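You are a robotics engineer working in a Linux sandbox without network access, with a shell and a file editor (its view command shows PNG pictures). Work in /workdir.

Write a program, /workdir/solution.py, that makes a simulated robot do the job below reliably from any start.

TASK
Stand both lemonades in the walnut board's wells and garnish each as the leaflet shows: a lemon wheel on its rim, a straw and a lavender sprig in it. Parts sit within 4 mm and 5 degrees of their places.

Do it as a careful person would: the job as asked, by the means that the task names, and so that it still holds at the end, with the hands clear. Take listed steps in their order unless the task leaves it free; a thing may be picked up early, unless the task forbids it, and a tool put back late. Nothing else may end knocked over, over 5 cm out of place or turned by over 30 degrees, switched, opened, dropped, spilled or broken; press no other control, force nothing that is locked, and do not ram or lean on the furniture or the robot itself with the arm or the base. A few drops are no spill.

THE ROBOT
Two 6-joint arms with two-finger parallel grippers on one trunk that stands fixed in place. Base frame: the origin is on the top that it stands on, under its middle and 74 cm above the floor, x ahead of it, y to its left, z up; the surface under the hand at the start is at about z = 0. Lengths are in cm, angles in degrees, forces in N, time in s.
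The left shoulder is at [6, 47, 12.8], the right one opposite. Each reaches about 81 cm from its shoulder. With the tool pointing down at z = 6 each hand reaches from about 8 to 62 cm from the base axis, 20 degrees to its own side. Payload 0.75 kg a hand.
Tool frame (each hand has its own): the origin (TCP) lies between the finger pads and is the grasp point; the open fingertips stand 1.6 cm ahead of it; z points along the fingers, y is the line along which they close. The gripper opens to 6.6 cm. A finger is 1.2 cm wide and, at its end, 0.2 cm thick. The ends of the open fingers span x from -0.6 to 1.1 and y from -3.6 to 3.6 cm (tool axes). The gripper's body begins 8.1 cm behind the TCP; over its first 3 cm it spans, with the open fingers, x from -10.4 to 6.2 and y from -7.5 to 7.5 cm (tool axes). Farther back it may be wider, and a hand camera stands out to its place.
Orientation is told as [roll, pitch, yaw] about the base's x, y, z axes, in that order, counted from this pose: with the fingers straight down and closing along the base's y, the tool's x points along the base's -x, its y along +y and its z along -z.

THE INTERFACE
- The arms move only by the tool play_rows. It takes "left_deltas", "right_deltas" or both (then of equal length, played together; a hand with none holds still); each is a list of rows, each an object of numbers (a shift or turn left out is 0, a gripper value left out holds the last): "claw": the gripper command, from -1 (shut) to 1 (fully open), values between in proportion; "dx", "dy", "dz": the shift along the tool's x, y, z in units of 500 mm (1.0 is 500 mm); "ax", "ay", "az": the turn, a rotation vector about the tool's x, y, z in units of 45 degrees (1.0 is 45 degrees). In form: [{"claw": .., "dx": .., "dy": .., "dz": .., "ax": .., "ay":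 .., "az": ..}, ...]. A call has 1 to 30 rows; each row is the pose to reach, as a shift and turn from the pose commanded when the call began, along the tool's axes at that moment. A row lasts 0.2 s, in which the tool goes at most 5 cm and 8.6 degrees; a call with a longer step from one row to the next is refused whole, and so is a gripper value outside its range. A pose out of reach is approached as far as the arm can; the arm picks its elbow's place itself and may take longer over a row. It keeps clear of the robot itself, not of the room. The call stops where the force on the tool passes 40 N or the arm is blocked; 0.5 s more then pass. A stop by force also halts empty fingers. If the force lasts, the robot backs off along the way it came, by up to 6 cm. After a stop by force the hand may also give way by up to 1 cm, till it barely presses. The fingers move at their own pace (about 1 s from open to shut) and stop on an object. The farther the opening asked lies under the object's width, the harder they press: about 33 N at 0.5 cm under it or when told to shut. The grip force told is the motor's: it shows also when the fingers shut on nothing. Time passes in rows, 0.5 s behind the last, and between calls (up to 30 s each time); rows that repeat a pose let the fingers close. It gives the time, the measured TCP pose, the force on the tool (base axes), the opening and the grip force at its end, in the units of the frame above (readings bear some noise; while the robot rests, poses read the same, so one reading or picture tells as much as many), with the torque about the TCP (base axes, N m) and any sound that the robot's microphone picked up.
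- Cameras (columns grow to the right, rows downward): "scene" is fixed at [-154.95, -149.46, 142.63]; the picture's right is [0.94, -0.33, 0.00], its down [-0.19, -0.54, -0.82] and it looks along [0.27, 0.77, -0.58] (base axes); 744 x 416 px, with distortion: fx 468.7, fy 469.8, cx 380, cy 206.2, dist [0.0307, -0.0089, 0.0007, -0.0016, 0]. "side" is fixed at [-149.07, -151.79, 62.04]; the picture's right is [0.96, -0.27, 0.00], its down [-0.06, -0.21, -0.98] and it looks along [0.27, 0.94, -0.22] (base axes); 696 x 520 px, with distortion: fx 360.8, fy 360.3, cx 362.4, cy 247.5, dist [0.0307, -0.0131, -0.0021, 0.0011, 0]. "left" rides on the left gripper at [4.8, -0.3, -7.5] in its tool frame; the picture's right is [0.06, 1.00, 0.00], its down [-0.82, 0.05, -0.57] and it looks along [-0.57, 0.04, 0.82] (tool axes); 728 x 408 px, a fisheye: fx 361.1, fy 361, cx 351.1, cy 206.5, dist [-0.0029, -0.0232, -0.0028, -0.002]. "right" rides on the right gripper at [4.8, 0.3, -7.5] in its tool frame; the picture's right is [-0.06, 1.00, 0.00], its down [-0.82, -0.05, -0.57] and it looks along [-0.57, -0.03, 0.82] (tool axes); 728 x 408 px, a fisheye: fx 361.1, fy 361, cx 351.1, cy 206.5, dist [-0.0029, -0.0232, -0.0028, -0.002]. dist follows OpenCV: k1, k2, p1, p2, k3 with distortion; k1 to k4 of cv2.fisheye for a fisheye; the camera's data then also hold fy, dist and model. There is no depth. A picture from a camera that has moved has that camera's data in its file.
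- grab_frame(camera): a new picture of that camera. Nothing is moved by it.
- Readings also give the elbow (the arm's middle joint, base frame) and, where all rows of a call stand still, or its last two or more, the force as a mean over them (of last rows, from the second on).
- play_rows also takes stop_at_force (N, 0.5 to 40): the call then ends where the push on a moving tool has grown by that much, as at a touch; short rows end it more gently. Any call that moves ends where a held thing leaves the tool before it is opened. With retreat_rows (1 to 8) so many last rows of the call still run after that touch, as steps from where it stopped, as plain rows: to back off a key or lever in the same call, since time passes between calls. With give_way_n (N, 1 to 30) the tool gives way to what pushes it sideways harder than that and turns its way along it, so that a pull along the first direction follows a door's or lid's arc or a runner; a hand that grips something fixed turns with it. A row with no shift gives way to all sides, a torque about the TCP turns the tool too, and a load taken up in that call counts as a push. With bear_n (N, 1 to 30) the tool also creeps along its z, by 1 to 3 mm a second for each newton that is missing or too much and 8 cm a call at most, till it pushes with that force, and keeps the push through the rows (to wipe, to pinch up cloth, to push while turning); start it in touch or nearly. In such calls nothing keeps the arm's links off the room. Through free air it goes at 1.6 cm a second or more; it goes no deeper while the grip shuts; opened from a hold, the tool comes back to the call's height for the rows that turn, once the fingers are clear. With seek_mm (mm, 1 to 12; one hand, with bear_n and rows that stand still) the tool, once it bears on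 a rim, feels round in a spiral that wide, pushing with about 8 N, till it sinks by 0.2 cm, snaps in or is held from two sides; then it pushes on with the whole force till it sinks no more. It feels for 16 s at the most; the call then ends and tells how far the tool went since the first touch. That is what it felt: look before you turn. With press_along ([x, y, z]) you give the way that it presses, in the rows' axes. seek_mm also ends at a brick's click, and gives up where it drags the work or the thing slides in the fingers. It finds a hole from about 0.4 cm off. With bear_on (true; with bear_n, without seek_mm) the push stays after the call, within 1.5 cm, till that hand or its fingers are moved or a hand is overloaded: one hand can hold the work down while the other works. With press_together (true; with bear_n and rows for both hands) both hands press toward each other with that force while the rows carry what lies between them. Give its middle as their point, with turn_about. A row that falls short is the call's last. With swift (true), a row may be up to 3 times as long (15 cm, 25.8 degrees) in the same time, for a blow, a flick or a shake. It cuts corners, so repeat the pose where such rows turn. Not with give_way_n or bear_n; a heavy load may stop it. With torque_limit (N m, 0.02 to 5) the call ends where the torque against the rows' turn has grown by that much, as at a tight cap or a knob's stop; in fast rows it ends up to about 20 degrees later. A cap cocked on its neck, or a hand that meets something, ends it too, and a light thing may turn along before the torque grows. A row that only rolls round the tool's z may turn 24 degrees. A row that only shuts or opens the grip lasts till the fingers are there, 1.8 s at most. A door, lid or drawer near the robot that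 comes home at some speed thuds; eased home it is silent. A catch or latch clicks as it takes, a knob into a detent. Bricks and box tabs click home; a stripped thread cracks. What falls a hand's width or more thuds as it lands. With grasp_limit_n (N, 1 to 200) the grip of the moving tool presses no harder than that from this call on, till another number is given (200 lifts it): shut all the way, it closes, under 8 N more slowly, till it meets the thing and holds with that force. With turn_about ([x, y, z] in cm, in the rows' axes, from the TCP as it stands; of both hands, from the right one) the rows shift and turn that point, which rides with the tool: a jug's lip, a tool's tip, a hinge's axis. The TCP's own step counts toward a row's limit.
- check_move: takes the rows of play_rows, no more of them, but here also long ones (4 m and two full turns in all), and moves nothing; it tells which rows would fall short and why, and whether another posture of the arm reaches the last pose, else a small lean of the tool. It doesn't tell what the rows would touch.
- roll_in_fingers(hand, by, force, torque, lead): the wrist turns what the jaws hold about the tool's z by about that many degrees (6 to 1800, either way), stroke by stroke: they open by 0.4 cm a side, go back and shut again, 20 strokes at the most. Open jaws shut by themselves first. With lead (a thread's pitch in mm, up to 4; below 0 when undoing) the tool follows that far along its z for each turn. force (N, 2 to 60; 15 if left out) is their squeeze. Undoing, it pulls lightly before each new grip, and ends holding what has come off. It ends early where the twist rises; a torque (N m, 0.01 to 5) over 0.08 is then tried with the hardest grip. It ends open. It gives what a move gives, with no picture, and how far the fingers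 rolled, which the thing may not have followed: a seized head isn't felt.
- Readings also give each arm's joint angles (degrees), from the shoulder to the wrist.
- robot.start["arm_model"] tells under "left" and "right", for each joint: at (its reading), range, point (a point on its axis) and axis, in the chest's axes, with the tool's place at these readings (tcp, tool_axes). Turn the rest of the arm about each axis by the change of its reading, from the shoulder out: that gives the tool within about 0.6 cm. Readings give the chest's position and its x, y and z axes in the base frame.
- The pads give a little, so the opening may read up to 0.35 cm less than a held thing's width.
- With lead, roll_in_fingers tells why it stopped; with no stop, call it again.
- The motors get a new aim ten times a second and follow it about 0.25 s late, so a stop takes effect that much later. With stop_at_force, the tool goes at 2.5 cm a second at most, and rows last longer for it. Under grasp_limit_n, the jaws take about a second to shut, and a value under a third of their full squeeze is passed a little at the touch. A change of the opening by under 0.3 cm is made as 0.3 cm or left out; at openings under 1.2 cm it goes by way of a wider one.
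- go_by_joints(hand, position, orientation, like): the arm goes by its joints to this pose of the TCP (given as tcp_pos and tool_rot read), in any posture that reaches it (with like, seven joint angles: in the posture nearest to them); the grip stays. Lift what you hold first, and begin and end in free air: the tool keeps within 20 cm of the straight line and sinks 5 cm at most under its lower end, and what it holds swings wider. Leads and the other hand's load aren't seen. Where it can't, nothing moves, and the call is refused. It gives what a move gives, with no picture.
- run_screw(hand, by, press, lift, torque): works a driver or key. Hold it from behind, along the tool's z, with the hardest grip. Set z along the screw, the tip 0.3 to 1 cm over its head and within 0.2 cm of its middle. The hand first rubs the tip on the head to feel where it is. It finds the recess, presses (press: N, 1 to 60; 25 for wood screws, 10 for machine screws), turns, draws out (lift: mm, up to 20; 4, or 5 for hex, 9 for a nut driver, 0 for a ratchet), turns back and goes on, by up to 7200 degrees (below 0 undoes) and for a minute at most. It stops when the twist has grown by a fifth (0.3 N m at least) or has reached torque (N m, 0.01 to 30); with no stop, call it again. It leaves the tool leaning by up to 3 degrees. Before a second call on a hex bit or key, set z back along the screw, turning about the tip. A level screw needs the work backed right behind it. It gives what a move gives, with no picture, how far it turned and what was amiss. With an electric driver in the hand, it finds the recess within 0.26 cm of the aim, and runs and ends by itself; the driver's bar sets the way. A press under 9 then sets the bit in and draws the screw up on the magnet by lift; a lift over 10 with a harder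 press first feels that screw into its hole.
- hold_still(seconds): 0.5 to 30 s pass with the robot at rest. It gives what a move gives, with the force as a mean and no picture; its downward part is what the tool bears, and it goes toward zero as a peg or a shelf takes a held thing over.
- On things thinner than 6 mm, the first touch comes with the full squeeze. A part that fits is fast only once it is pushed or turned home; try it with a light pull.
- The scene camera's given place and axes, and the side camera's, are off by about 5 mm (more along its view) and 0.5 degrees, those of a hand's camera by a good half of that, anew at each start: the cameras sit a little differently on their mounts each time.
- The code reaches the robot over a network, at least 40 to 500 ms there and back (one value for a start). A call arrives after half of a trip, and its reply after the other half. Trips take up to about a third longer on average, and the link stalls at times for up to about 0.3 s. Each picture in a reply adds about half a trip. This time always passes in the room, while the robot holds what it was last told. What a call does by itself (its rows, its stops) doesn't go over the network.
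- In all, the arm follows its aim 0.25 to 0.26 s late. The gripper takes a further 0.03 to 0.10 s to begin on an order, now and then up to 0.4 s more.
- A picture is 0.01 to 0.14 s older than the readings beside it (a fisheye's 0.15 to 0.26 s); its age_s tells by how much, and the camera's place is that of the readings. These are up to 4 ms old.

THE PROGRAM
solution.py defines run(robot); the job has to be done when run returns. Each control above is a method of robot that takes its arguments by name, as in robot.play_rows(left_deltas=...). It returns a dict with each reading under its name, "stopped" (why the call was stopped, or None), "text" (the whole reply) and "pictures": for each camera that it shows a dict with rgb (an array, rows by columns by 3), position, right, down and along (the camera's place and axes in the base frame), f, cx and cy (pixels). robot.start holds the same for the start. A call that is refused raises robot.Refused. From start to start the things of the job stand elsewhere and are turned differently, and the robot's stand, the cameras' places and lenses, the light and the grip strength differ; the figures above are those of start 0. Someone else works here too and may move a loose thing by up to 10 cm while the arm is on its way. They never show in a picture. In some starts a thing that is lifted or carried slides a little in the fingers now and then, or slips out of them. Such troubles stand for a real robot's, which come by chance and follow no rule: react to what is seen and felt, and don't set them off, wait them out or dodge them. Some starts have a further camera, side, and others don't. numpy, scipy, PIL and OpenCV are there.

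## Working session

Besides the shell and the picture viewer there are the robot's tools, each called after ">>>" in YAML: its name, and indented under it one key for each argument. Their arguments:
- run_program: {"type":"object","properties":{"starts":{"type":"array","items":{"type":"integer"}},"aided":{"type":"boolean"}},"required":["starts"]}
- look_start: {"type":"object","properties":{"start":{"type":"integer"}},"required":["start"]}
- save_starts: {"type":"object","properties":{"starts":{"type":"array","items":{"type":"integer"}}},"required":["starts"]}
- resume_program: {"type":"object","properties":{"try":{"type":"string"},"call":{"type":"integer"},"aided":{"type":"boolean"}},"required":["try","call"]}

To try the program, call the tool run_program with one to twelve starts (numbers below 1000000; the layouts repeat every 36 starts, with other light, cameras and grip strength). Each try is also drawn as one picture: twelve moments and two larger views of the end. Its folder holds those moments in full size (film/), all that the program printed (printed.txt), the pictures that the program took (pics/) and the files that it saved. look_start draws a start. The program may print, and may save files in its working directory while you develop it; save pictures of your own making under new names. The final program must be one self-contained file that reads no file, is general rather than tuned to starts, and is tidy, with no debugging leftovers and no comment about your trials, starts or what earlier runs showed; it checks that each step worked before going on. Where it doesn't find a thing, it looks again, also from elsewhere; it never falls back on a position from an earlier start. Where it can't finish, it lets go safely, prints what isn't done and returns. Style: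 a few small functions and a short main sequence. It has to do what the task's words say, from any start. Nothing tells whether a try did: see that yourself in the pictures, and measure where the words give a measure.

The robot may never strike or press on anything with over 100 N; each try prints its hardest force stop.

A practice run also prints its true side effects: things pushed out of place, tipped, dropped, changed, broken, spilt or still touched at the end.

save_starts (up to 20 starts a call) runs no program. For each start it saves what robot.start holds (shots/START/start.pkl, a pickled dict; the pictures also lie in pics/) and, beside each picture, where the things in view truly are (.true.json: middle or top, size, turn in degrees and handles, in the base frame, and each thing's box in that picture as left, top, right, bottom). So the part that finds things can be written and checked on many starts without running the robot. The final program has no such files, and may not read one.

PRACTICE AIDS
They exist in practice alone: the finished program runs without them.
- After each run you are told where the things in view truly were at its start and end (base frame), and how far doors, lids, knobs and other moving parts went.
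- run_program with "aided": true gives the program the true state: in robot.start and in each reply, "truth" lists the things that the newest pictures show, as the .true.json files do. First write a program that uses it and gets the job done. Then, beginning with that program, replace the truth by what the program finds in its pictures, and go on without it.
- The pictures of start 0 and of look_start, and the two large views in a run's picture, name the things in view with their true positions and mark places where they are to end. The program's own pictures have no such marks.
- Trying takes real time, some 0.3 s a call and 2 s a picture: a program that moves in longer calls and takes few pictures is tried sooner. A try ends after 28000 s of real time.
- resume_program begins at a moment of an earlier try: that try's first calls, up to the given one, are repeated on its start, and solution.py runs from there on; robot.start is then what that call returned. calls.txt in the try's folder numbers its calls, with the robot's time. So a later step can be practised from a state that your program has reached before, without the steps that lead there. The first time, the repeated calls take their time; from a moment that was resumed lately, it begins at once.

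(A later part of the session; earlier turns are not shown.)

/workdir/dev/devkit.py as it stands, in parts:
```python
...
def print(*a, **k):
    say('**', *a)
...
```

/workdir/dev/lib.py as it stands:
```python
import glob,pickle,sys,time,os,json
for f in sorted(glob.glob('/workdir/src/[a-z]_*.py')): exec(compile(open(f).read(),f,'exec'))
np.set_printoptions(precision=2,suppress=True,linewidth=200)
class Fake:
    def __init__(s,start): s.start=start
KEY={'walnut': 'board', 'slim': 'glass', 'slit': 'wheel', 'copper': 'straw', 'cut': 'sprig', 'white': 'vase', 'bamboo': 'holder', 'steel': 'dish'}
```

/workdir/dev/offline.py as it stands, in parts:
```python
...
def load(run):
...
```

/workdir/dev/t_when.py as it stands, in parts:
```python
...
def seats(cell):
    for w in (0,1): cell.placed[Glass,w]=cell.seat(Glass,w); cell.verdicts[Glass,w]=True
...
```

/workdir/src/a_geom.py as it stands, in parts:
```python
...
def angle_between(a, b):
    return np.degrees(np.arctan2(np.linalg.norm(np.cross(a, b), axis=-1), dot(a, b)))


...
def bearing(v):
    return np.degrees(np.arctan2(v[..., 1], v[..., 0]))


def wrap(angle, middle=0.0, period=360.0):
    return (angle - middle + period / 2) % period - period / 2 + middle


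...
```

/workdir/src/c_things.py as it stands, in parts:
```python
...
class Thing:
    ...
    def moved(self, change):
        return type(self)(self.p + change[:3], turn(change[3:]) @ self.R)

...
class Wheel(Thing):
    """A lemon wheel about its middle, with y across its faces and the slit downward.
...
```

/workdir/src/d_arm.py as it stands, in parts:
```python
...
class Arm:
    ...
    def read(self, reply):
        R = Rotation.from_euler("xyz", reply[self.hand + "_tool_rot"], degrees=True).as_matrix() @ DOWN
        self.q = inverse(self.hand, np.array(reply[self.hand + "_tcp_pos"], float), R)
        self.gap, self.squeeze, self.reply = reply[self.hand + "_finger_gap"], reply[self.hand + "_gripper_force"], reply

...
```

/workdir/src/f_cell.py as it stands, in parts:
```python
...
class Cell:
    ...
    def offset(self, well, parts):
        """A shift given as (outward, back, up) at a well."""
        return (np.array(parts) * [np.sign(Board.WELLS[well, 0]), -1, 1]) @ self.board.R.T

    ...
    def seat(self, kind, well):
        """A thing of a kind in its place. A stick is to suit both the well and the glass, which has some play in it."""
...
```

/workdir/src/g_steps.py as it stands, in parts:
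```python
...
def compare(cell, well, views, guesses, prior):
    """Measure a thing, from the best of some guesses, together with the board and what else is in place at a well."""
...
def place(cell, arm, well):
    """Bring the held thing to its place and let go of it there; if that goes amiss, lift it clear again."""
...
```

```bash
cd /workdir; cat src/e_plan.py src/f_cell.py
```

```text
# ---------------------------------------------------------------- planning
# An obstacle is a set of upright cylinders, one a row: [x, y, radius, bottom, top].

TABLE = np.array([[0, 0, 300, -50, 0.0]])
MAST = np.array([[0, 0, 5.2, 0, 12]] + [[2.8 - 0.35 * z, 0, 3.2, z, z + 4] for z in range(12, 70, 4)])
ARM_BASES = np.array([[x, y, radius, 0, top] for x, radius, top in ((6, 8, 17.0), (-7, 8, 9)) for y in (47, -47)])
LEAFLET_ZONE = np.array([[131 + 0.7 * z, 0, 100, 0, z + 3] for z in range(0, 25, 4)])
UNSURVEYED = np.array([[0, 0, 300, 0, 23.0]])
EFFORT = np.array([1, 1, 1, 0.15, 0.15, 0.15])  # weights of a pose's parts in the length of a way
RANDOM = np.random.default_rng(1)


def as_obstacle(centres, radii):
    centres, radii = centres.reshape(-1, 3), np.broadcast_to(radii, centres.shape[:-1]).ravel()
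    return np.c_[centres[:, :2], radii, centres[:, 2] - radii, centres[:, 2] + radii]


def distance_to(obstacle, points, far=8.0):
    """How far each point is from an obstacle, up to far; below 0 inside it."""
    flat, (ox, oy, radius, bottom, top) = points.reshape(-1, 3), obstacle.T
    low, high = np.min([ox - radius, oy - radius, bottom], 1) - far, np.max([ox + radius, oy + radius, top], 1) + far
    near = np.flatnonzero(np.all([(flat[:, i] > low[i]) & (flat[:, i] < high[i]) for i in range(3)], 0))
    x, y, z = flat[near].T.astype(np.float32, order="C")
    least, distances = np.full(len(near), far, np.float32), np.full(len(flat), far, np.float32)
    for ox, oy, radius, bottom, top in obstacle.tolist():
        side, over = np.sqrt((x - ox) ** 2 + (y - oy) ** 2) - radius, np.maximum(bottom - z, z - top)
        corner = np.sqrt(np.maximum(side, 0) ** 2 + np.maximum(over, 0) ** 2)
        least = np.minimum(least, corner + np.minimum(np.maximum(side, over), 0))
    distances[near] = least
    return distances.reshape(points.shape[:-1])


def clearance(arm, poses, obstacles, opened=0):
    """How far the arm stays from each obstacle (last axis) at some poses."""
    centres, radii = arm.balls(poses, opened)
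    return np.stack([np.min(distance_to(obstacle, centres) - radii, -1) for obstacle in obstacles], -1)


def joint_room(arm, poses):
    """Degrees to the nearest joint limit, or to having the wrist right over the shoulder."""
    q = arm.joints(poses)
    lean = q[..., 1] + (q[..., 2] + KINK) / 2
    return np.minimum(np.minimum(q - JOINT_LOW, JOINT_HIGH - q).min(-1), 3 * (lean - 12))


def effort(a, b):
    return np.linalg.norm((a - b) * EFFORT, axis=-1)


def routes(arm, goal, obstacles):
    """Corners of clear ways to the goal, ever more roundabout. A load leans no more on the way than at its ends."""
    start = arm.pose
    ends = clearance(arm, np.array([start, goal]), obstacles)
    room = min(0, *joint_room(arm, np.array([start, goal]))) - 1.5

    def cost(paths, shyness=0.15):
        run = np.pad(np.cumsum(effort(paths[:, 1:], paths[:, :-1]), 1), ((0, 0), (1, 0)))[..., None]
        needed, wished = (np.minimum(ends[0] + k * run, ends[1] + k * (run[:, -1:] - run)) for k in (0.15, shyness))
        clear = clearance(arm, paths, obstacles)
        strain = np.maximum(room - joint_room(arm, paths), 0).max(1)
        strain += np.abs(np.diff(arm.joints(paths), axis=1)).max((1, 2)) > 90
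        tight = np.maximum(np.minimum(wished, 3) - clear, 0).max(2)
        safe = (strain == 0) & np.all(clear > np.minimum(needed - 0.25, 1.2), (1, 2))
        return run[:, -1, 0] + 30 * tight.max(1) ** 2 + 60 * np.mean(tight, 1) + 20 * strain + 100 * ~safe, safe

    price, safe = cost(polyline([start, goal], 1, 3)[None])
    if safe[0] and price[0] < effort(start, goal) + 3:
        yield [goal]
    stray = np.array([6, 6, 5, 25, 10, 8]) * ([1, 1, 1, 1, 0, 0] if arm.held else 1)
    for boldness, shyness in ((1, 0.15), (1.5, 0.4), (2, 0.8)):
        lifted = np.linspace(start, goal, 3) + np.multiply.outer([0, 4, 8, 13, 18], [0, 0, 1, 0, 0, 0])[:, None]
        elite = np.vstack([lifted, np.linspace(start, goal, 5)[None, 1:4]])
        for scale in np.geomspace(boldness, 0.12, 9):
            noise = RANDOM.normal(size=(100, 3, 6)) * (RANDOM.random((100, 3, 1)) < 0.6)
            vias = np.vstack([elite, elite[RANDOM.integers(len(elite), size=100)] + noise * stray * scale])
            corners = np.concatenate([np.tile(start, (len(vias), 1, 1)), vias, np.tile(goal, (len(vias), 1, 1))], 1)
            paths = np.linspace(corners[:, :-1], corners[:, 1:], 8, endpoint=False, axis=2).reshape(len(vias), -1, 6)
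            elite = vias[np.argsort(cost(np.concatenate([paths, corners[:, -1:]], 1), shyness)[0])[:10]]
        for vias in elite:
            if cost(polyline([start, *vias, goal], 0.8, 3)[None])[1][0]:
                yield [*vias, goal]
                break


def travel(arm, goals, obstacles):
    """Go to the first of some goals to which there is a clear way, and tell which it was.

    A goal is a pose, or a pose followed by others that the arm must be able to go on to from there.
    """
    for i, (goal, *beyond) in enumerate(map(np.atleast_2d, goals)):
        for corners in routes(arm, goal, obstacles):
            if arm.can_follow(corners + beyond):
                arm.move(*corners, step=arm.held.PACE if arm.held else 3.0)
                return i
    raise Trouble(f"the {arm.hand} arm has no clear way to where it is needed")


def travel_to_best(arm, poses, scores, obstacles):
    best = np.argsort(-scores)[[rank for rank in (0, 1, 2, 4, 8, 16, 32, 64, 128) if rank < len(scores)]]
    return best[travel(arm, poses[best], obstacles)]


def run_up(arm, near, goal, obstacles):
    """A clear pose about a near one, from which all joints have to slide to the goal, so that none sticks short."""
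    poses = near + np.array([[0, 0, up, yaw, 0, 0] for up in (0, 1) for yaw in (-6, -3, 0, 3, 6)])
    sliding = np.min(np.abs(arm.joints(poses) - arm.joints(goal)) / FRICTION, 1)
    tight = np.maximum(1.5 - clearance(arm, poses, obstacles), 0).sum(1) + (joint_room(arm, poses) < 0)
    return poses[np.argmax(sliding - 10 * tight)]


def vantages(arm, points, distance, obstacles, screens, count=20000):
    """The present pose and random ones, if clear, from which the hand's camera looks toward some points.

    Gives the poses, the camera's places, and which of the points each one shows.
    """
    eye = View(arm.picture, (np.zeros(3), np.eye(3)), arm.true_mount(), arm.gap)
    angles = RANDOM.uniform(-1, 1, (count, 3)) * [175, 50, 60] + [-65 * SIDE[arm.hand], 15, 0]
    rays = eye.rays(RANDOM.uniform([0.25, 0.1], [0.75, 0.8], (count, 2)) * eye.size)
    target = eye.p + rays * RANDOM.uniform(*distance, (count, 1))
    offsets = np.einsum("nij,nj->ni", axes_of(np.pad(angles, ((0, 0), (3, 0)))), target)
    poses = np.vstack([arm.pose, np.c_[points.mean(0) - offsets, angles]])
    poses = poses[joint_room(arm, poses) > 2]
    poses = poses[clearance(arm, poses, obstacles).min(-1) > 2.5]
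    pixels = eye.pixels((points - poses[:, None, :3]) @ axes_of(poses))
    seen = eye.holds(pixels, 14) & eye.shows(pixels)
    keep = np.argsort(-seen.sum(1), kind="stable")[:900]
    poses, seen = poses[keep], seen[keep]
    eyes = poses[:, :3] + axes_of(poses) @ eye.p
    sights = np.linspace(eyes[:, None], points + 4 * unit(eyes[:, None] - points), 16)
    for screen in screens:
        seen &= distance_to(screen, sights, 0.1).min(0) > 0
    if not seen.any():
        raise Trouble(f"the {arm.hand} hand has nowhere to look from")
    return poses, eyes, seen


# ---------------------------------------------------------------- the work place

LEFT_WELL, RIGHT_WELL = 0, 1
REGIONS = {"left": ((-14, -12), (46, 48)), "right": ((-14, -48), (48, 12))}  # where each hand's things may stand


def name_of(kind, well):
    return f"the {('left', 'right')[well]} {kind.NAME}"


class Cell:
    """Both arms and all that is known about the things on the table."""

    def __init__(self, robot):
        self.arms = {hand: Arm(robot, hand) for hand in SIDE}
        self.board, self.stock, self.stands = None, [], []
        self.placed, self.verdicts, self.setbacks = {}, {}, Counter()  # by kind and well

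    def other(self, arm):
        return next(other for other in self.arms.values() if other is not arm)

    def screens(self, arm, *ignored):
        """What may stand in the line of sight of an arm's camera."""
        other, things = self.other(arm), [self.board, *self.stock, *self.placed.values()]
        balls = [other.balls(other.pose)] + [thing.balls() for thing in things if thing and thing not in ignored]
        return [MAST, *self.stands, *(as_obstacle(*each) for each in balls)]

    def obstacles(self, arm, *ignored):
        return [ARM_BASES, TABLE, LEAFLET_ZONE, *self.screens(arm, *ignored)]

    def park(self, arm):
        """Take a hand up and to its own side."""
        side = SIDE[arm.hand]
        x, y, yaw, pitch = (27, 25, -40, arm.upright_pitch) if arm.held else (19, 38, -50, 10)
        goals = [np.array([x, y * side, z, yaw * side, pitch, 0.0]) for z in (33, 38)]
        if effort(arm.pose, goals[0]) > 2:
            travel(arm, goals, self.obstacles(arm))

    def rise(self, arm):
        """Take a hand straight up over all things, as far as that goes."""
        goals = [shifted(arm.pose, max(33 - arm.pose[2], 0) * (Z + share * arm.homeward)) for share in (0, 0.3, 0.6)]
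        try:
            travel(arm, [goal for goal in goals if joint_room(arm, goal) > 0], self.obstacles(arm))
        except Trouble:
            self.park(arm)

    def sound(self, *kinds):
        """The parts of some kinds that are known to be in place, by kind and well."""
        return {key: self.placed[key] for key in product(kinds, (LEFT_WELL, RIGHT_WELL)) if self.verdicts.get(key)}

    def unjudged(self, part):
        return part in self.placed and part not in self.verdicts

    def disturb(self, well, kinds=(Straw, Sprig)):
        """Work at a glass may have upset its garnish."""
        for kind in kinds:
            self.verdicts.pop((kind, well), None)

    def forget(self, thing):
        self.stock = [other for other in self.stock if other is not thing]
        self.placed = {key: other for key, other in self.placed.items() if other is not thing}

    def note(self, thing):
        """Remember a thing that has left the fingers. Tells if that was at a place of its kind."""
        kind = type(thing)
        for well in (LEFT_WELL, RIGHT_WELL):
            if (kind, well) not in self.placed and (kind is Glass or (Glass, well) in self.placed):
                seat = self.seat(kind, well)
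                off = thing.place(0 * Z) - seat.place(0 * Z)
                if np.hypot(*off[:2]) < 2.5:
                    self.placed[kind, well] = thing if off[2] < 0.5 else thing.moved(np.r_[-off[2] * Z, 0, 0, 0])
                    self.disturb(well)
                    return True
        self.stock.append(thing)
        return False

    def offset(self, well, parts):
        """A shift given as (outward, back, up) at a well."""
        return (np.array(parts) * [np.sign(Board.WELLS[well, 0]), -1, 1]) @ self.board.R.T

    def by_wheel(self, thing, well):
        """On which side of the wheel a stick in a glass leans: 1 at the back, -1 in front, 0 if it is not close to it."""
        outward, back = self.offset(well, [X, Y]) @ (thing.place(Glass.HEIGHT * Z) - self.placed[Glass, well].p)
        return np.sign(back) * (isinstance(thing, Stick) and outward > 1 and abs(back) < 1.5)

    def way_out(self, thing, well):
        """Shifts that lift a thing for a well clear of where it is. A stick that leans by the wheel is eased off it."""
        axis = thing.R[:, 2]
        if (type(thing), well) not in self.placed:
            return [thing.LIFT * axis]
        side = self.by_wheel(thing, well)
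        aside = self.offset(well, (-0.45 * abs(side), 0.45 * side, 0))
        return [aside + 2.5 * axis, aside + thing.STAGES[:, 2].max() * axis]

    def seat(self, kind, well):
        """A thing of a kind in its place. A stick is to suit both the well and the glass, which has some play in it."""
        middle = self.board.place(Board.WELLS[well])
        if kind is not Glass:
            middle += (self.placed[Glass, well].place(0 * Z) - middle) * (1 if kind is Wheel else 0.5)
        foot, R = np.r_[middle[:2], Board.FLOOR] + self.offset(well, kind.SEAT), self.board.R
        if kind is Sprig:
            straw = self.placed[Straw, well] if self.verdicts.get((Straw, well)) else self.seat(Straw, well)
            top, back = straw.place(Straw.LENGTH * Z), self.offset(well, Y)
            foot = foot - max(Sprig.SPAN - (top - foot) @ back, 0) * back
            reach = top - foot
            R = swing(Z, unit(reach - Sprig.TOUCH * unit(reach * [1, 1, 0]))) @ about(Z, bearing(reach) + 90)
        return kind(foot + kind.GRIP * R[:, 2], R)


def first_sighting(cell, arm):
    """Look for the board from one high place after another."""
    side = SIDE[arm.hand]
    for pose in ([19, 26, 31, -88, -5, 0], [24, 22, 30, -80, -8, 0], [15, 24, 31, -95, -5, 0], [16, 34, 34, -85, 0, 0]):
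        travel(arm, [np.array(pose, float) * [1, side, 1, side, 1, 1]], cell.obstacles(arm) + [UNSURVEYED])
        view = arm.look()
        sighting = sight_board(view, spot_board(view))
        if sighting:
            return view, sighting
    raise Trouble("the board is not to be seen")


def calibrate_arm(cell, arm, sightings, count=9):
    """Photograph the board from postures that differ as much as can be, and fit the arm's errors to that."""
    view, sighting = first_sighting(cell, arm)
    views = []
    for _ in range(2 * count):
        views.append(view)
        if sighting:
            sightings.append((arm, view.q, sighting[1]))
            fit_mount(arm, views)
            cell.board = calibrate(list(cell.arms.values()), sightings, cell.board or sighting[0])
        if sum(owner is arm for owner, _, _ in sightings) >= count:
            return views
        obstacles = cell.obstacles(arm) + [UNSURVEYED]
        poses, _, seen = vantages(arm, cell.board.place(Board.MARKS), (36, 52), obstacles, cell.screens(arm))
        novelty = np.linalg.norm((arm.joints(poses)[:, None] - [v.q for v in views]) * [2, 1.5, 1, 1, 1, 0.4], axis=-1)
        travel_to_best(arm, poses, novelty.min(1) - 0.3 * effort(arm.pose, poses) + 100 * seen.sum(1), obstacles)
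        view = arm.look()
        sighting = sight_board(view, [cell.board] + spot_board(view, 1))
    raise Trouble("the board was seen too seldom to calibrate the arm")


def get_ready(cell):
    """Calibrate both arms and find the things."""
    for arm in cell.arms.values():
        cell.park(arm)
    sightings, taken = [], []
    for arm in cell.arms.values():
        taken += [(arm, view) for view in calibrate_arm(cell, arm, sightings)]
        cell.park(arm)
    views = [arm.view_of(view.picture, view.q, view.gap) for arm, view in taken]
    for arm in cell.arms.values():
        survey(cell, arm, views)
        cell.park(arm)


def look_round(cell, arm, views):
    """Take a picture, from above all things, of that part of the arm's side which the views show least."""
    cells = grid(*REGIONS[arm.hand], 5)[1:-1, 1:-1].reshape(-1, 2)
    points = np.c_[cells, RANDOM.uniform(5, 20, len(cells))]
    count = sum(view.shows(view.pixels(points)) * (np.linalg.norm(points - view.p, axis=1) < 50) for view in views)
    obstacles = cell.obstacles(arm) + [UNSURVEYED]
    poses, eyes, seen = vantages(arm, points, (25, 45), obstacles, [], 8000)
    fresh = np.min([np.linalg.norm(eyes - view.p, axis=1) for view in views] + [np.full(len(eyes), 15)], 0)
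    travel_to_best(arm, poses, (seen / (1 + count) ** 2).sum(1) * fresh / (60 + effort(arm.pose, poses)), obstacles)
    return arm.look()


def find_stock(cell, kind, views):
    """The things of a kind that wait to be placed, as far as the views show them; and whether these are all."""
    known = [thing for thing in cell.placed.values() if type(thing) is kind]
    found = []
    for fit in spot(kind, views, *REGIONS[kind.HAND]):
        thing = fit.things[0]
        if quality(fit) > 0.3 and all(np.linalg.norm((thing.p - other.p)[:2]) > 3 for other in known + found):
            found.append(thing)
    return found[:2 - len(known)], len(known + found) >= 2


def survey(cell, arm, views=()):
    """Find the things on an arm's side, with as many new pictures as it takes."""
    views, kinds = list(views), [kind for kind in KINDS if kind.HAND == arm.hand]
    for count in range(1, 11):
        views.append(look_round(cell, arm, views))
        if count >= 3:
            found, complete = zip(*(find_stock(cell, kind, views) for kind in kinds))
            if all(complete):
                break
    cell.stock = [thing for thing in cell.stock if thing.HAND != arm.hand] + sum(found, [])
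    cell.stands += [thing.stand()[None] for thing in sum(found, [])]


def find_board(cell, arm):
    """Seek the board anew; what is in place on it goes along with it."""
    obstacles, old = cell.obstacles(arm) + [UNSURVEYED], cell.board
    poses, eyes, seen = vantages(arm, old.place(1.5 * Board.MARKS), (36, 52), obstacles, cell.screens(arm))
    travel_to_best(arm, poses, 30 * seen.sum(1) - angle_between(eyes - old.p, Z), obstacles)
    view = arm.look()
    fits = [measure([view], [guess], [STRAY, spread((2, 2, 0), (0, 0, 5))], (2, 1.2, 0.6, 0.3, 0.2))
            for guess in [old] + spot_board(view) if np.linalg.norm(guess.p - old.p) < 13]
    fit = max(fits, key=lambda fit: fit.hits.sum())
    new = Board(fit.things[0].p, about(Z, wrap(bearing(fit.things[0].R[:, 0]), bearing(old.R[:, 0]), 180)))
    moved = np.abs(new.place(Board.WELLS) - old.place(Board.WELLS)).max()
    if fit.hits.sum() > 60 and quality(fit) > 0.35 and moved > 0.7:
        cell.board = new
        cell.placed = {key: thing.seen_from(old.p, old.R).carried(new.p, new.R) for key, thing in cell.placed.items()}


def search(cell, kind):
    """Look again for the board, and for the things on the side of some kind if none is in that hand."""
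    arm = cell.arms[kind.HAND]
    seeker = cell.other(arm) if arm.held else arm
    cell.rise(seeker)
    find_board(cell, seeker)
    if not arm.held:
        survey(cell, arm)
```

```bash
cd /workdir; cat dev/t_when.py; cat /tmp/t1.py; cat dev/lab11.py; cat dev/tol.py; cat dev/mk.sh
```

```text
exec(open('/workdir/dev/offline.py').read())
def seats(cell):
    for w in (0,1): cell.placed[Glass,w]=cell.seat(Glass,w); cell.verdicts[Glass,w]=True
def stick(cell,V,kind,w,ks):
    views=[V(k) for k in ks]; s=cell.seat(kind,w)
    t=compare(cell,w,views,[s]+s.slumped(cell.placed[Glass,w]),kind.LOOSE)
    M=np.array([cell.offset(w,X),cell.offset(w,Y),Z])
    return f'{kind.__name__}{w} {ks[0]}..{ks[-1]}: lean(out,back) {np.degrees(M[:2]@t.R[:,2])} foot {M@(t.place(0*Z)-cell.board.place(Board.WELLS[w]))} mid {M@(t.place(13*Z)-cell.board.place(Board.WELLS[w]))}'
def overlay(V,ks,things,half=110,gaps={}):
    ims=[]
    for k in ks:
        v=V(k);im=cv2.resize(v.picture['rgb'][...,::-1].copy(),None,fx=2,fy=2)
        for t in things:
            for q in v.pixels(t.place(np.outer(np.arange(0,t.LENGTH+.1,1),Z))): cv2.circle(im,tuple(int(x) for x in 2*q+.5),2,(0,255,0),-1)
        c=(2*v.pixels(things[0].place(14*Z)[None])[0]).astype(int);im=cv2.copyMakeBorder(im,400,400,400,400,0);c=np.clip(c+400,2*half,np.array(im.shape[1::-1])-2*half)
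        im=im[c[1]-2*half:c[1]+2*half,c[0]-2*half:c[0]+2*half][::-1,::-1];im=cv2.resize(im,(330,330),interpolation=cv2.INTER_AREA)
        cv2.putText(im,str(k),(4,16),0,0.55,(0,255,255),2);ims.append(im)
    n=4;ims+=[0*ims[0]]*(-len(ims)%n)
    cv2.imwrite('/tmp/v.png',np.vstack([np.hstack(ims[i:i+n]) for i in range(0,len(ims),n)]))
def wheel(cell,V,w,ks,guess=None):
    views=[V(k) for k in ks]; s=cell.seat(Wheel,w)
    t=compare(cell,w,views,[guess or s],Wheel.LOOSE); s=cell.seat(Wheel,w)
    M=np.array([cell.offset(w,X),cell.offset(w,Y),Z]);m=t.marks().mean(0)
    return f'Wheel{w} {ks[0]}..{ks[-1]}: off(out,back,up) {M@(t.place(m)-s.place(m))} lean {np.degrees(M[:2]@t.R[:,2])} twist {wrap(bearing(t.R[:,0])-bearing(s.R[:,0]),0,180):.1f} ok {in_place(cell,t,w)}'
def wheel_over(V,ks,t,half=70,n=6,size=240):
    ims=[]
    for k in ks:
        v=V(k);c=v.pixels(t.place(0*Z)[None])
        if not v.shows(c)[0]: continue
        im=cv2.resize(v.picture['rgb'][...,::-1].copy(),None,fx=2,fy=2)
        for q in v.pixels(t.place(2.5*ring(24)[:,[0,2,1]])): cv2.circle(im,tuple(int(x) for x in 2*q+.5),2,(0,255,0),-1)
        h=int(np.clip(2*361*4.5/np.linalg.norm(v.p-t.p),60,300));c=(2*c[0]).astype(int)+400;im=cv2.copyMakeBorder(im,400,400,400,400,0)
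        im=cv2.resize(im[c[1]-h:c[1]+h,c[0]-h:c[0]+h][::-1,::-1],(size,size),interpolation=cv2.INTER_AREA)
        cv2.putText(im,str(k)+v.arm.hand[0],(4,16),0,0.55,(0,255,255),2);ims.append(im)
    ims+=[0*ims[0]]*(-len(ims)%n)
    cv2.imwrite('/tmp/v.png',np.vstack([np.hstack(ims[i:i+n]) for i in range(0,len(ims),n)]))
exec(open('/workdir/dev/t_when.py').read())
cell,V=load('131_start80');seats(cell)
for ks in ([586,592],[598,604],[612,618],[636,640,645,647],[680,686,692,700,707,713],[749,753,757,759],[763,768,772],[781,785],[808,815,821,827,833,840],[877,883,887,889],[998,1002,1006,1008],[1128,1134,1138,1140],[1158,1162,1166,1168]):
    for w in (1,):
        try: print(wheel(cell,V,w,ks))
        except Trouble as e: print(ks,e)
for ks in ([733,738,743,745],[749,753,757,759]):
  for w in (0,1):
    try: print(stick(cell,V,Straw,w,ks))
    except Trouble as e: print(ks,e)
wheel_over(V,[612,618,636,640,645,680,707,749,753,757,763,768,772,781,785,790,793,796,808,840,877,883,887,1158,1162,1166,1168,1128,1134,1138],cell.seat(Wheel,1))


def lab(cell):
    for kind in KINDS:
        for well in (0, 1):
            cell.placed[kind, well] = cell.seat(kind, well); cell.verdicts[kind, well] = True
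    for rep in range(3):
      for well in (0, 1):
        glass = cell.placed[Glass, well]
        arm = max(cell.arms.values(), key=lambda arm: np.linalg.norm(arm.tool[0] - glass.p)) if rep != 1 else min(cell.arms.values(), key=lambda arm: np.linalg.norm(arm.tool[0] - glass.p))
        cell.park(cell.other(arm))
        toppled = [np.array([[*glass.p[:2], 4, 14, 18], [*glass.p[:2], 6.5, 18, 25]])]
        seat = cell.seat(Wheel, well); cell.verdicts.pop((Wheel, well))
        side = look_at(cell, arm, [glass, seat], 3, toppled) + [cell.other(arm).look()]
        top = look_at(cell, arm, [cell.board, seat], 1, toppled, slant=0)
        out = []
        for views in (side, side + top, top):
            for yaw in (0.8, 4, 10):
                t = compare(cell, well, views, [seat], spread(0.6, (0.8, 0.8, yaw)))
                out.append('%.1f' % wrap(bearing(t.R[:, 0]) - bearing(seat.R[:, 0]), 0, 180))
            out.append(str((t.place(0 * Z) - cell.seat(Wheel, well).place(0 * Z)) @ seat.R) + ' |')
        print(well, arm.hand, 'top slant %.0f dist %.0f' % (angle_between(top[0].p - seat.p, Z), np.linalg.norm(top[0].p - seat.p)), *out)
        cell.verdicts[Wheel, well] = True
        cell.park(arm)
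"""usage: tol.py < lines 'start: bx by byaw | glass x y, wheel x y yaw, straw x y, sprig x y z | (same for other well)'"""
import sys, numpy as np
for line in sys.stdin:
    if not line.strip(): continue
    name, rest = line.split(':'); b, *wells = [np.array(p.replace(',', ' ').split(), float) for p in rest.split('|')]
    a = np.radians(b[2]); ax = np.array([np.cos(a), np.sin(a)]); out = []
    for w in wells:
        g = w[:2]; o = ax * np.sign((g - b[:2]) @ ax); back = np.array([-ax[1], ax[0]]); back *= np.sign(back[0]); c = b[:2] + 6 * o
        d = lambda p, u, v, base: np.linalg.norm(p - base - u * o - v * back)
        out.append('gl %.2f wh %.2f/%.2f %+d st %.2f/%.2f sp %.2f/%.2f z%.1f' % (d(g, 0, 0, c), d(w[2:4], 2.8, 0, g), d(w[2:4], 2.8, 0, c), (w[4] - b[2] + 90) % 180 - 90,
            d(w[5:7], -.6, .7, g), d(w[5:7], -.6, .7, c), d(w[7:9], -.6, -.7, g), d(w[7:9], -.6, -.7, c), w[9]))
    print(name, ' || '.join(out))
#!/bin/bash
# usage: mk.sh [final | lab.py try call]  -> solution.py, with the dev kit unless final
cd /workdir
if [ "$1" = final ]; then cat src/[a-z]_*.py > solution.py; else cat src/[a-z]_*.py ${1:+dev/$1} dev/devkit.py > solution.py; fi
if [ -n "$2" ]; then echo "SNAP = $(grep "^($3," runs/$2/snaps.txt | tail -1)" >> solution.py; fi
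python3 -m py_compile solution.py
```

>>> save_starts:
  starts: [73,77,79,87,92,97,98,129]

```text
shots/73: start.pkl, pics/000_scene.true.json, pics/000_right.true.json, pics/000_left.true.json, pics/000_side.true.json
shots/77: start.pkl, pics/000_scene.true.json, pics/000_right.true.json, pics/000_left.true.json, pics/000_side.true.json
shots/79: start.pkl, pics/000_scene.true.json, pics/000_right.true.json, pics/000_left.true.json, pics/000_side.true.json
shots/87: start.pkl, pics/000_scene.true.json, pics/000_right.true.json, pics/000_left.true.json, pics/000_side.true.json
shots/92: start.pkl, pics/000_scene.true.json, pics/000_right.true.json, pics/000_left.true.json, pics/000_side.true.json
shots/97: start.pkl, pics/000_scene.true.json, pics/000_right.true.json, pics/000_left.true.json, pics/000_side.true.json
shots/98: start.pkl, pics/000_scene.true.json, pics/000_right.true.json, pics/000_left.true.json, pics/000_side.true.json
shots/129: start.pkl, pics/000_scene.true.json, pics/000_right.true.json, pics/000_left.true.json, pics/000_side.true.json
```

```bash
cd /workdir; grep -l 'top slant' runs/*/out.txt runs/*/printed.txt 2>/dev/null | head; grep -h 'top slant' runs/*/out.txt 2>/dev/null | head -20; cat dev/offline.py; ls runs/131_start80 | head -20; ls runs/131_start80/pics | wc -l; tail -30 runs/131_start80/calls.txt; df -h . | tail -1; ls -d runs/*/pics | wc -l
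```

```text
runs/091_start65/printed.txt
"""Rebuild a calibrated Cell from the pictures of a plain run: cell, V = load(RUN); V(n, gap) -> View"""
exec(open('/workdir/dev/lib.py').read())
def load(run):
    n=run.split('start')[1];cell=Cell(Fake(pickle.load(open(f'/workdir/shots/{n}/start.pkl','rb'))))
    files={int(f.split('/')[-1].split('_')[0]):f for f in glob.glob(f'/workdir/runs/{run}/pics/*.png') if '/000_' not in f}
    def V(k,gap=OPEN):
        f=files[k];arm=cell.arms[f[:-4].split('_')[-1]];d=json.load(open(f[:-3]+'json'));d['rgb']=cv2.imread(f)[...,::-1].copy()
        A=Rotation.from_matrix(np.array([d['right'],d['down'],d['along']]).T).as_matrix();R=A@arm.given_mount[1].T
        v=arm.view_of(d,inverse(arm.hand,np.array(d['position'])-R@arm.given_mount[0],R),gap);v.k,v.arm=k,arm;return v
    cache=f'/tmp/cal_{run}.pkl'
    if os.path.exists(cache): state=pickle.load(open(cache,'rb'))
    else:
        sightings=[];views={h:[] for h in cell.arms}
        for k in sorted(files):
            v=V(k);arm=v.arm
            if len(sightings)>=18: break
            s=sight_board(v,([cell.board]+spot_board(v,1)) if views[arm.hand] else spot_board(v));views[arm.hand].append(v)
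            if s:
                sightings.append((arm,v.q,s[1]));fit_mount(arm,views[arm.hand]);cell.board=calibrate(list(cell.arms.values()),sightings,cell.board or s[0])
        state=dict(board=(cell.board.p,cell.board.R),**{h:(a.calibration,a.mount) for h,a in cell.arms.items()});pickle.dump(state,open(cache,'wb'))
    cell.board=Board(*state['board'])
    for h,a in cell.arms.items(): a.calibration,a.mount=state[h]
    V.keys=sorted(files)
    return cell,V
calls.txt
film
film.png
pics
printed.txt
solution.py
516
1078 1863.2 s hold_still
1079 1863.3 s grab_frame
1080 1864.0 s check_move
1081 1869.8 s play_rows
1082 1871.0 s hold_still
1083 1871.1 s grab_frame
1084 1871.4 s check_move
1085 1874.1 s play_rows
1086 1875.2 s hold_still
1087 1875.4 s grab_frame
1088 1876.6 s hold_still
1089 1876.8 s grab_frame
1090 1877.9 s check_move
1091 1879.9 s play_rows
1092 1881.1 s hold_still
1093 1881.2 s grab_frame
1094 1881.5 s check_move
1095 1885.3 s play_rows
1096 1886.5 s hold_still
1097 1886.6 s grab_frame
1098 1887.3 s check_move
1099 1893.3 s play_rows
1100 1894.5 s hold_still
1101 1894.6 s grab_frame
1102 1895.9 s hold_still
1103 1896.1 s grab_frame
1104 1896.9 s check_move
1105 1902.8 s play_rows
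1106 1903.0 s check_move
1107 1906.8 s play_rows
/dev/vda        252G  9.1G   73G  12% /
87
```

```bash
cd /workdir; cat runs/091_start65/printed.txt | head -20; ls runs | awk -F_ '{print $1}' | uniq -c | tail -30 | tr '\n' ';'; for r in runs/*/pics; do echo -n "$(basename $(dirname $r)):$(ls $r | grep -c png) "; done; echo; ls dev/r*.txt; for s in 73 77 79 80 87 91 92 97 98 124 125 129; do echo $s $(ls runs/131_start$s/pics | grep png | sort -n | tail -10 | tr '\n' ' '); done
```

```text
0 right top slant 41 dist 28 0.7 1.7 1.9 [-0.1  -0.    0.06] | 1.0 1.5 1.6 [-0.12 -0.02  0.08] | 0.1 -4.1 -4.5 [ 0.36 -0.22 -0.6 ] |
1 left top slant 25 dist 24 0.3 10.6 11.4 [0.08 0.3  0.02] | 1.7 11.1 11.7 [ 0.11  0.28 -0.  ] | 1.0 2.5 2.6 [-0.01  0.43 -0.35] |
0 left top slant 15 dist 24 -0.2 -0.6 -0.8 [-0.3   0.2   0.05] | -0.0 -0.1 -0.2 [-0.23  0.15  0.1 ] | 0.3 2.5 2.8 [-0.14  0.13 -0.17] |
1 right top slant 16 dist 25 1.2 8.3 8.6 [0.08 0.2  0.07] | 2.2 8.4 8.6 [0.1  0.21 0.08] | 0.9 2.6 3.0 [ 0.04  0.39 -0.27] |
Traceback (most recent call last):
  File "solution.py", line 1734, in run
    lab(cell)
    ~~~^^^^^^
  File "solution.py", line 1720, in lab
    t = compare(cell, well, views, [seat], spread(0.6, (0.8, 0.8, yaw)))
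  File "solution.py", line 1302, in compare
    raise Trouble(f"the {guesses[0].NAME} is not clearly seen at its place")
<run_path>.Trouble: the lemon wheel is not clearly seen at its place
      1 100;      6 102;      1 103;      1 104;      1 105;      1 106;      1 107;      1 108;      1 109;      1 110;      1 111;      1 112;      1 113;     12 114;      1 116;      1 117;      1 118;      1 119;      1 120;      1 121;      1 122;      1 123;      1 124;      1 125;      1 126;      1 127;      1 128;      1 129;      1 130;     12 131;003_start28:1 085_start38:222 085_start47:212 085_start57:215 085_start58:343 085_start59:253 085_start60:212 085_start61:283 085_start63:163 085_start64:247 085_start65:279 085_start69:249 085_start71:221 088_start48:2 091_start65:27 093_start37:262 093_start41:212 093_start43:271 093_start44:224 093_start51:251 093_start55:293 093_start56:281 093_start62:234 093_start66:237 093_start67:251 093_start68:282 093_start70:281 094_start55:1 095_start55:1 096_start55:2 097_start55:1 098_start55:1 099_start55:1 100_start55:1 102_start72:216 102_start74:220 102_start75:212 102_start76:228 102_start78:212 102_start81:483 103_start72:1 104_start72:2 105_start72:1 106_start72:7 107_start72:8 108_start72:1 109_start72:1 110_start72:1 111_start72:1 114_start82:212 114_start83:212 114_start84:221 114_start85:220 114_start86:254 114_start88:669 114_start89:609 114_start90:220 114_start93:545 114_start94:221 114_start95:217 114_start96:247 116_start88:4 117_start88:4 119_start88:24 120_start88:10 121_start88:11 122_start88:14 123_start88:25 124_start88:7 125_start88:9 126_start88:3 127_start88:3 128_start88:19 129_start88:140 130_start88:155 131_start124:279 131_start125:242 131_start129:228 131_start73:247 131_start77:228 131_start79:236 131_start80:258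 131_start87:233 131_start91:350 131_start92:224 131_start97:227 131_start98:224 
dev/r102.txt
dev/r131.txt
dev/r93.txt
73 1135_left.png 1137_right.png 1142_right.png 1147_right.png 1151_right.png 1153_left.png 1157_left.png 1162_left.png 1166_left.png 1168_right.png
77 1026_left.png 1028_right.png 1032_right.png 1037_right.png 1041_right.png 1043_left.png 1048_left.png 1052_left.png 1057_left.png 1059_right.png
79 1077_left.png 1079_right.png 1083_right.png 1087_right.png 1091_right.png 1093_left.png 1097_left.png 1101_left.png 1106_left.png 1108_right.png
80 1138_left.png 1140_right.png 1144_right.png 1148_right.png 1152_right.png 1154_left.png 1158_right.png 1162_right.png 1166_right.png 1168_left.png
87 1049_left.png 1051_right.png 1055_left.png 1060_left.png 1064_left.png 1066_right.png 1070_left.png 1074_left.png 1080_left.png 1082_right.png
91 1538_left.png 1540_right.png 1544_left.png 1549_left.png 1555_left.png 1557_right.png 1561_left.png 1565_left.png 1570_left.png 1572_right.png
92 1005_left.png 1007_right.png 1011_left.png 1015_left.png 1019_left.png 1021_right.png 1025_left.png 1030_left.png 1034_left.png 1036_right.png
97 1018_left.png 1020_right.png 1024_right.png 1029_right.png 1033_right.png 1035_left.png 1039_left.png 1044_left.png 1048_left.png 1050_right.png
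98 1019_left.png 1021_right.png 1025_right.png 1029_right.png 1034_right.png 1036_left.png 1040_left.png 1046_left.png 1050_left.png 1052_right.png
124 1259_left.png 1261_right.png 1265_right.png 1269_right.png 1273_right.png 1275_left.png 1279_left.png 1284_left.png 1288_left.png 1290_right.png
125 1095_left.png 1097_right.png 1101_right.png 1106_right.png 1110_right.png 1112_left.png 1116_right.png 1121_right.png 1127_right.png 1129_left.png
129 1042_left.png 1044_right.png 1048_right.png 1054_right.png 1058_right.png 1060_left.png 1064_left.png 1069_left.png 1074_left.png 1076_right.png
```

```bash
cd /workdir; cat dev/lib.py | head -30; cat > /tmp/cal.py <<'E'
import sys,time
exec(open('/workdir/dev/t_when.py').read())
for r in sys.argv[1:]:
    t=time.time(); cell,V=load(r); print(r,cell.board.p,bearing(cell.board.R[:,0]),round(time.time()-t),flush=True)
E
export OMP_NUM_THREADS=1 OPENBLAS_NUM_THREADS=1
(python3 /tmp/cal.py 131_start{73,77,79,80,87,91} & python3 /tmp/cal.py 131_start{92,97,98,124,125,129} ; wait); cat dev/r131.txt
```

```text
import glob,pickle,sys,time,os,json
for f in sorted(glob.glob('/workdir/src/[a-z]_*.py')): exec(compile(open(f).read(),f,'exec'))
np.set_printoptions(precision=2,suppress=True,linewidth=200)
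class Fake:
    def __init__(s,start): s.start=start
KEY={'walnut': 'board', 'slim': 'glass', 'slit': 'wheel', 'copper': 'straw', 'cut': 'sprig', 'white': 'vase', 'bamboo': 'holder', 'steel': 'dish'}
131_start92 [14.12 -3.41  0.  ] 93.35933527327185 11
131_start73 [15.26 -7.16 -0.  ] 90.44447944488586 11
131_start77 [19.62 -1.74 -0.  ] 105.60615945204012 11
131_start97 [23.66  1.02 -0.  ] 86.94007909456252 12
131_start79 [16.24  1.68 -0.  ] 102.73760890563834 11
131_start80 [24.28  0.39 -0.  ] 112.6736511732755 0
131_start98 [24.71 -0.5  -0.  ] 120.33245488568303 12
131_start87 [16.48 -4.2  -0.  ] 102.05260374554287 12
131_start124 [18.48  0.08 -0.  ] 82.77337370772807 12
131_start91 [15.4   1.19 -0.  ] 102.08122674005693 12
131_start125 [17.17  3.02 -0.  ] 96.45021210338292 11
131_start129 [16.29 -1.01 -0.  ] 88.0563549675962 11
73: 15.5 -6.9 -90 | 15.6 -0.9, 15.4 1.7 90, 16.1 -1.4, 14.8 -1.4 13.5 | 15.5 -12.9, 15.5 -15.7 89, 16.2 -12.3, 14.8 -12.3 13.5
77: 19.0 -1.5 -74 | 17.3 4.2, 16.4 6.7 -72, 17.9 3.9, 16.7 3.4 13.5 | 20.7 -7.4, 21.5 -10.0 107, 21.0 -6.6, 19.7 -6.9 13.5
79: 16.0 1.9 -77 | 14.7 7.7, 14.1 10.3 102, 15.4 7.2, 14.0 7.3 13.5 | 17.5 -4.1, 18.2 -6.7 103, 18.0 -3.2, 16.5 -3.5 13.5
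80: 23.8 0.3 -67 | 21.7 5.9, 20.8 8.4 113, 22.3 5.6, 21.1 5.1 13.5 | 26.3 -5.3, 27.3 -7.9 -60, 26.6 -4.3, 25.4 -4.9 13.5
87: 16.4 -4.0 -78 | 15.2 1.9, 14.7 4.6 103, 15.8 1.3, 14.5 1.2 13.5 | 17.8 -10.0, 18.4 -12.6 -79, 18.1 -9.1, 17.0 -9.5 13.5
91: 15.2 1.0 -78 | 14.0 6.8, 13.5 9.5 -77, 14.7 6.3, 13.4 6.2 13.5 | 16.4 -4.9, 17.0 -7.5 -78, 16.9 -3.9, 15.5 -4.5 13.5
92: 14.0 -3.1 -86 | 13.5 2.8, 13.6 5.4 -87, 14.2 2.2, 12.9 2.1 13.5 | 14.5 -9.3, 14.8 -12.0 -87, 15.0 -8.5, 13.7 -8.7 13.5
97: 23.2 1.2 -93 | 23.6 7.2, 23.7 9.9 -93, 24.2 6.6, 22.9 6.8 13.5 | 23.0 -4.9, 22.9 -7.5 -93, 23.6 -4.0, 22.2 -4.0 13.5
98: 24.1 -0.6 -60 | 21.1 4.4, 19.9 6.8 121, 22.0 4.3, 20.8 3.7 13.5 | 27.2 -5.9, 28.6 -8.3 121, 27.6 -5.0, 26.2 -5.5 13.5
124: 18.1 0.2 -98 | 19.0 6.0, 19.1 8.7 -96, 19.5 5.4, 18.1 5.6 13.5 | 17.4 -5.8, 17.0 -8.5 -99, 18.1 -5.1, 16.8 -5.2 13.5
125: 17.5 3.2 -84 | 16.7 9.1, 16.6 11.8 95, 17.2 8.6, 15.8 8.5 13.5 | 18.1 -2.8, 18.6 -5.5 -85, 18.8 -2.0, 17.5 -2.1 13.5
129: 16.9 -0.9 -92 | 17.3 5.1, 17.6 7.8 88, 18.0 4.5, 16.5 4.5 13.5 | 16.7 -7.0, 16.5 -9.7 89, 17.2 -6.3, 15.9 -6.2 13.5
```

```bash
cd /workdir; cat > dev/t_twist.py <<'E'
exec(open('/workdir/dev/t_when.py').read())
TRUTH={}
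for f in glob.glob('/workdir/dev/r*.txt'):
    for l in open(f):
        if ':' not in l: continue
        n,rest=l.split(':'); b,*ws=[np.array(p.replace(',',' ').split(),float) for p in rest.split('|')]
        ws=sorted(ws,key=lambda w:-w[1])
        TRUTH[int(n)]=[((w[4]-b[2]+90)%180-90) for w in ws]
def reviews(run):
    cell,V=load(run); seats(cell); ks=V.keys[-8:]; out=[]
    for w,part in ((0,ks[:4]),(1,ks[4:])):
        out.append((w,[V(k) for k in part[2::-1]+part[3:]]))
    return cell,V,out
def tw(cell,t,w): return float(wrap(bearing(t.R[:,0])-bearing(cell.seat(Wheel,w).R[:,0]),0,180))
def geo(cell,v,w):
    s=cell.seat(Wheel,w); e=v.p-s.place(0*Z); o,b=cell.offset(w,[X,Y])@e
    return '%s az%4.0f sl%3.0f d%3.0f'%(v.arm.hand[0],np.degrees(np.arctan2(b,o)),angle_between(e,Z),np.linalg.norm(e))
E
cat > /tmp/t2.py <<'E'
exec(open('/workdir/dev/t_twist.py').read())
for n in map(int,sys.argv[1:]):
    cell,V,R=reviews(f'131_start{n}')
    for w,views in R:
        o=[]
        for g in (-7,0,7):
            seats(cell)
            try: t=compare(cell,w,views,[cell.seat(Wheel,w).moved(np.r_[0,0,0,0,0,g])],Wheel.LOOSE); o.append('%5.1f'%tw(cell,t,w))
            except Trouble as e: o.append('  nan')
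        print('%3d'%n,w,'true %+d'%TRUTH[n][w],*o,'|',' | '.join(geo(cell,v,w) for v in views),flush=True)
E
export OMP_NUM_THREADS=1 OPENBLAS_NUM_THREADS=1
time (python3 /tmp/t2.py 73 77 79 80 87 91 > /tmp/a.txt & python3 /tmp/t2.py 92 97 98 124 125 129 > /tmp/b.txt; wait); cat /tmp/a.txt /tmp/b.txt
```

```text
 73 0 true +0  -4.6  -0.1   0.1 | r az 160 sl 73 d 32 | r az 124 sl 78 d 24 | r az-124 sl 75 d 26 | l az  52 sl 57 d 22
 73 1 true -1  -1.0  -0.7  -0.3 | l az 155 sl 68 d 34 | l az-160 sl 73 d 32 | l az 116 sl 74 d 25 | r az  43 sl 58 d 18
 77 0 true +2  -0.9  -0.4   2.0 | r az 165 sl 71 d 34 | r az 116 sl 72 d 22 | r az-133 sl 76 d 28 | l az  42 sl 53 d 24
 77 1 true +1  -0.7   0.1   1.3 | l az 105 sl 64 d 23 | l az-116 sl 65 d 25 | l az 132 sl 71 d 31 | r az  31 sl 54 d 19
 79 0 true -1  -2.5  -2.1  -1.8 | r az 165 sl 67 d 35 | r az-148 sl 71 d 26 | r az 128 sl 76 d 25 | l az  44 sl 53 d 20
 79 1 true +0   2.3   2.6   2.8 | l az 160 sl 70 d 35 | l az 123 sl 78 d 23 | l az-159 sl 68 d 35 | r az  33 sl 49 d 21
 80 0 true +0  -4.7  -3.7  -2.8 | r az-123 sl 71 d 27 | r az -92 sl 67 d 20 | r az-164 sl 67 d 35 | l az 126 sl 62 d 25
 80 1 true +7   2.3   5.4   5.9 | r az-124 sl 74 d 26 | r az  -9 sl 78 d 20 | r az -78 sl 74 d 20 | l az 105 sl 58 d 22
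 87 0 true +1   1.5   1.7   1.9 | l az -29 sl 64 d 18 | l az  18 sl 78 d 19 | l az -70 sl 59 d 21 | r az 100 sl 71 d 20
 87 1 true -1   2.4   3.1   4.3 | l az 154 sl 67 d 35 | l az -88 sl 43 d 24 | l az-160 sl 68 d 35 | r az 127 sl 75 d 24
 91 0 true +1   3.0   3.7   3.9 | l az -62 sl 77 d 22 | l az  79 sl 68 d 18 | l az  -8 sl 78 d 17 | r az-122 sl 66 d 25
 91 1 true +0   0.2   1.6   2.5 | l az-163 sl 76 d 32 | l az  91 sl 81 d 17 | l az 123 sl 76 d 24 | r az-105 sl 63 d 22
 92 0 true -1  -4.7  -4.2  -3.2 | l az  48 sl 74 d 18 | l az  11 sl 82 d 15 | l az -64 sl 80 d 20 | r az  99 sl 72 d 24
 92 1 true -1   0.7   1.3   1.9 | l az -91 sl 39 d 26 | l az-140 sl 66 d 30 | l az 154 sl 68 d 35 | r az 123 sl 74 d 27
 97 0 true +0  -2.4  -2.1  -1.8 | r az-152 sl 73 d 31 | r az-103 sl 69 d 26 | r az 161 sl 71 d 35 | l az -45 sl 55 d 22
 97 1 true +0   2.1   2.5   3.5 | l az 110 sl 48 d 25 | l az 154 sl 69 d 33 | l az-129 sl 74 d 26 | r az -60 sl 60 d 18
 98 0 true +1  -4.1  -3.8  -3.5 | r az-127 sl 71 d 25 | r az -95 sl 75 d 21 | r az-160 sl 69 d 34 | l az  36 sl 54 d 20
 98 1 true +1  -3.3  -2.4  -2.4 | l az 156 sl 73 d 33 | l az-165 sl 69 d 36 | l az 118 sl 70 d 25 | r az -99 sl 68 d 21
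124 0 true +2   2.6   3.2   3.5 | r az-102 sl 67 d 20 | r az-155 sl 75 d 31 | r az 124 sl 72 d 27 | l az -27 sl 54 d 21
124 1 true -1   0.6   2.6   3.2 | l az 156 sl 69 d 31 | l az 118 sl 61 d 24 | l az-167 sl 70 d 36 | r az-128 sl 71 d 24
125 0 true -1  -5.3  -4.7  -3.8 | r az-156 sl 72 d 32 | r az-101 sl 59 d 20 | r az 159 sl 69 d 34 | l az 126 sl 81 d 24
125 1 true -1  -1.6  -1.4  -1.2 | r az -90 sl 65 d 25 | r az  43 sl 80 d 19 | r az -25 sl 77 d 17 | l az 101 sl 79 d 20
129 0 true +0  -3.5  -3.2  -2.9 | r az 159 sl 68 d 36 | r az-149 sl 70 d 32 | r az 121 sl 79 d 22 | l az  39 sl 50 d 19
129 1 true +1  -0.2   0.1   0.4 | l az 151 sl 72 d 30 | l az 120 sl 77 d 22 | l az-167 sl 72 d 32 | r az  44 sl 53 d 22
real	0m18.642s
user	0m33.344s
sys	0m0.415s
```

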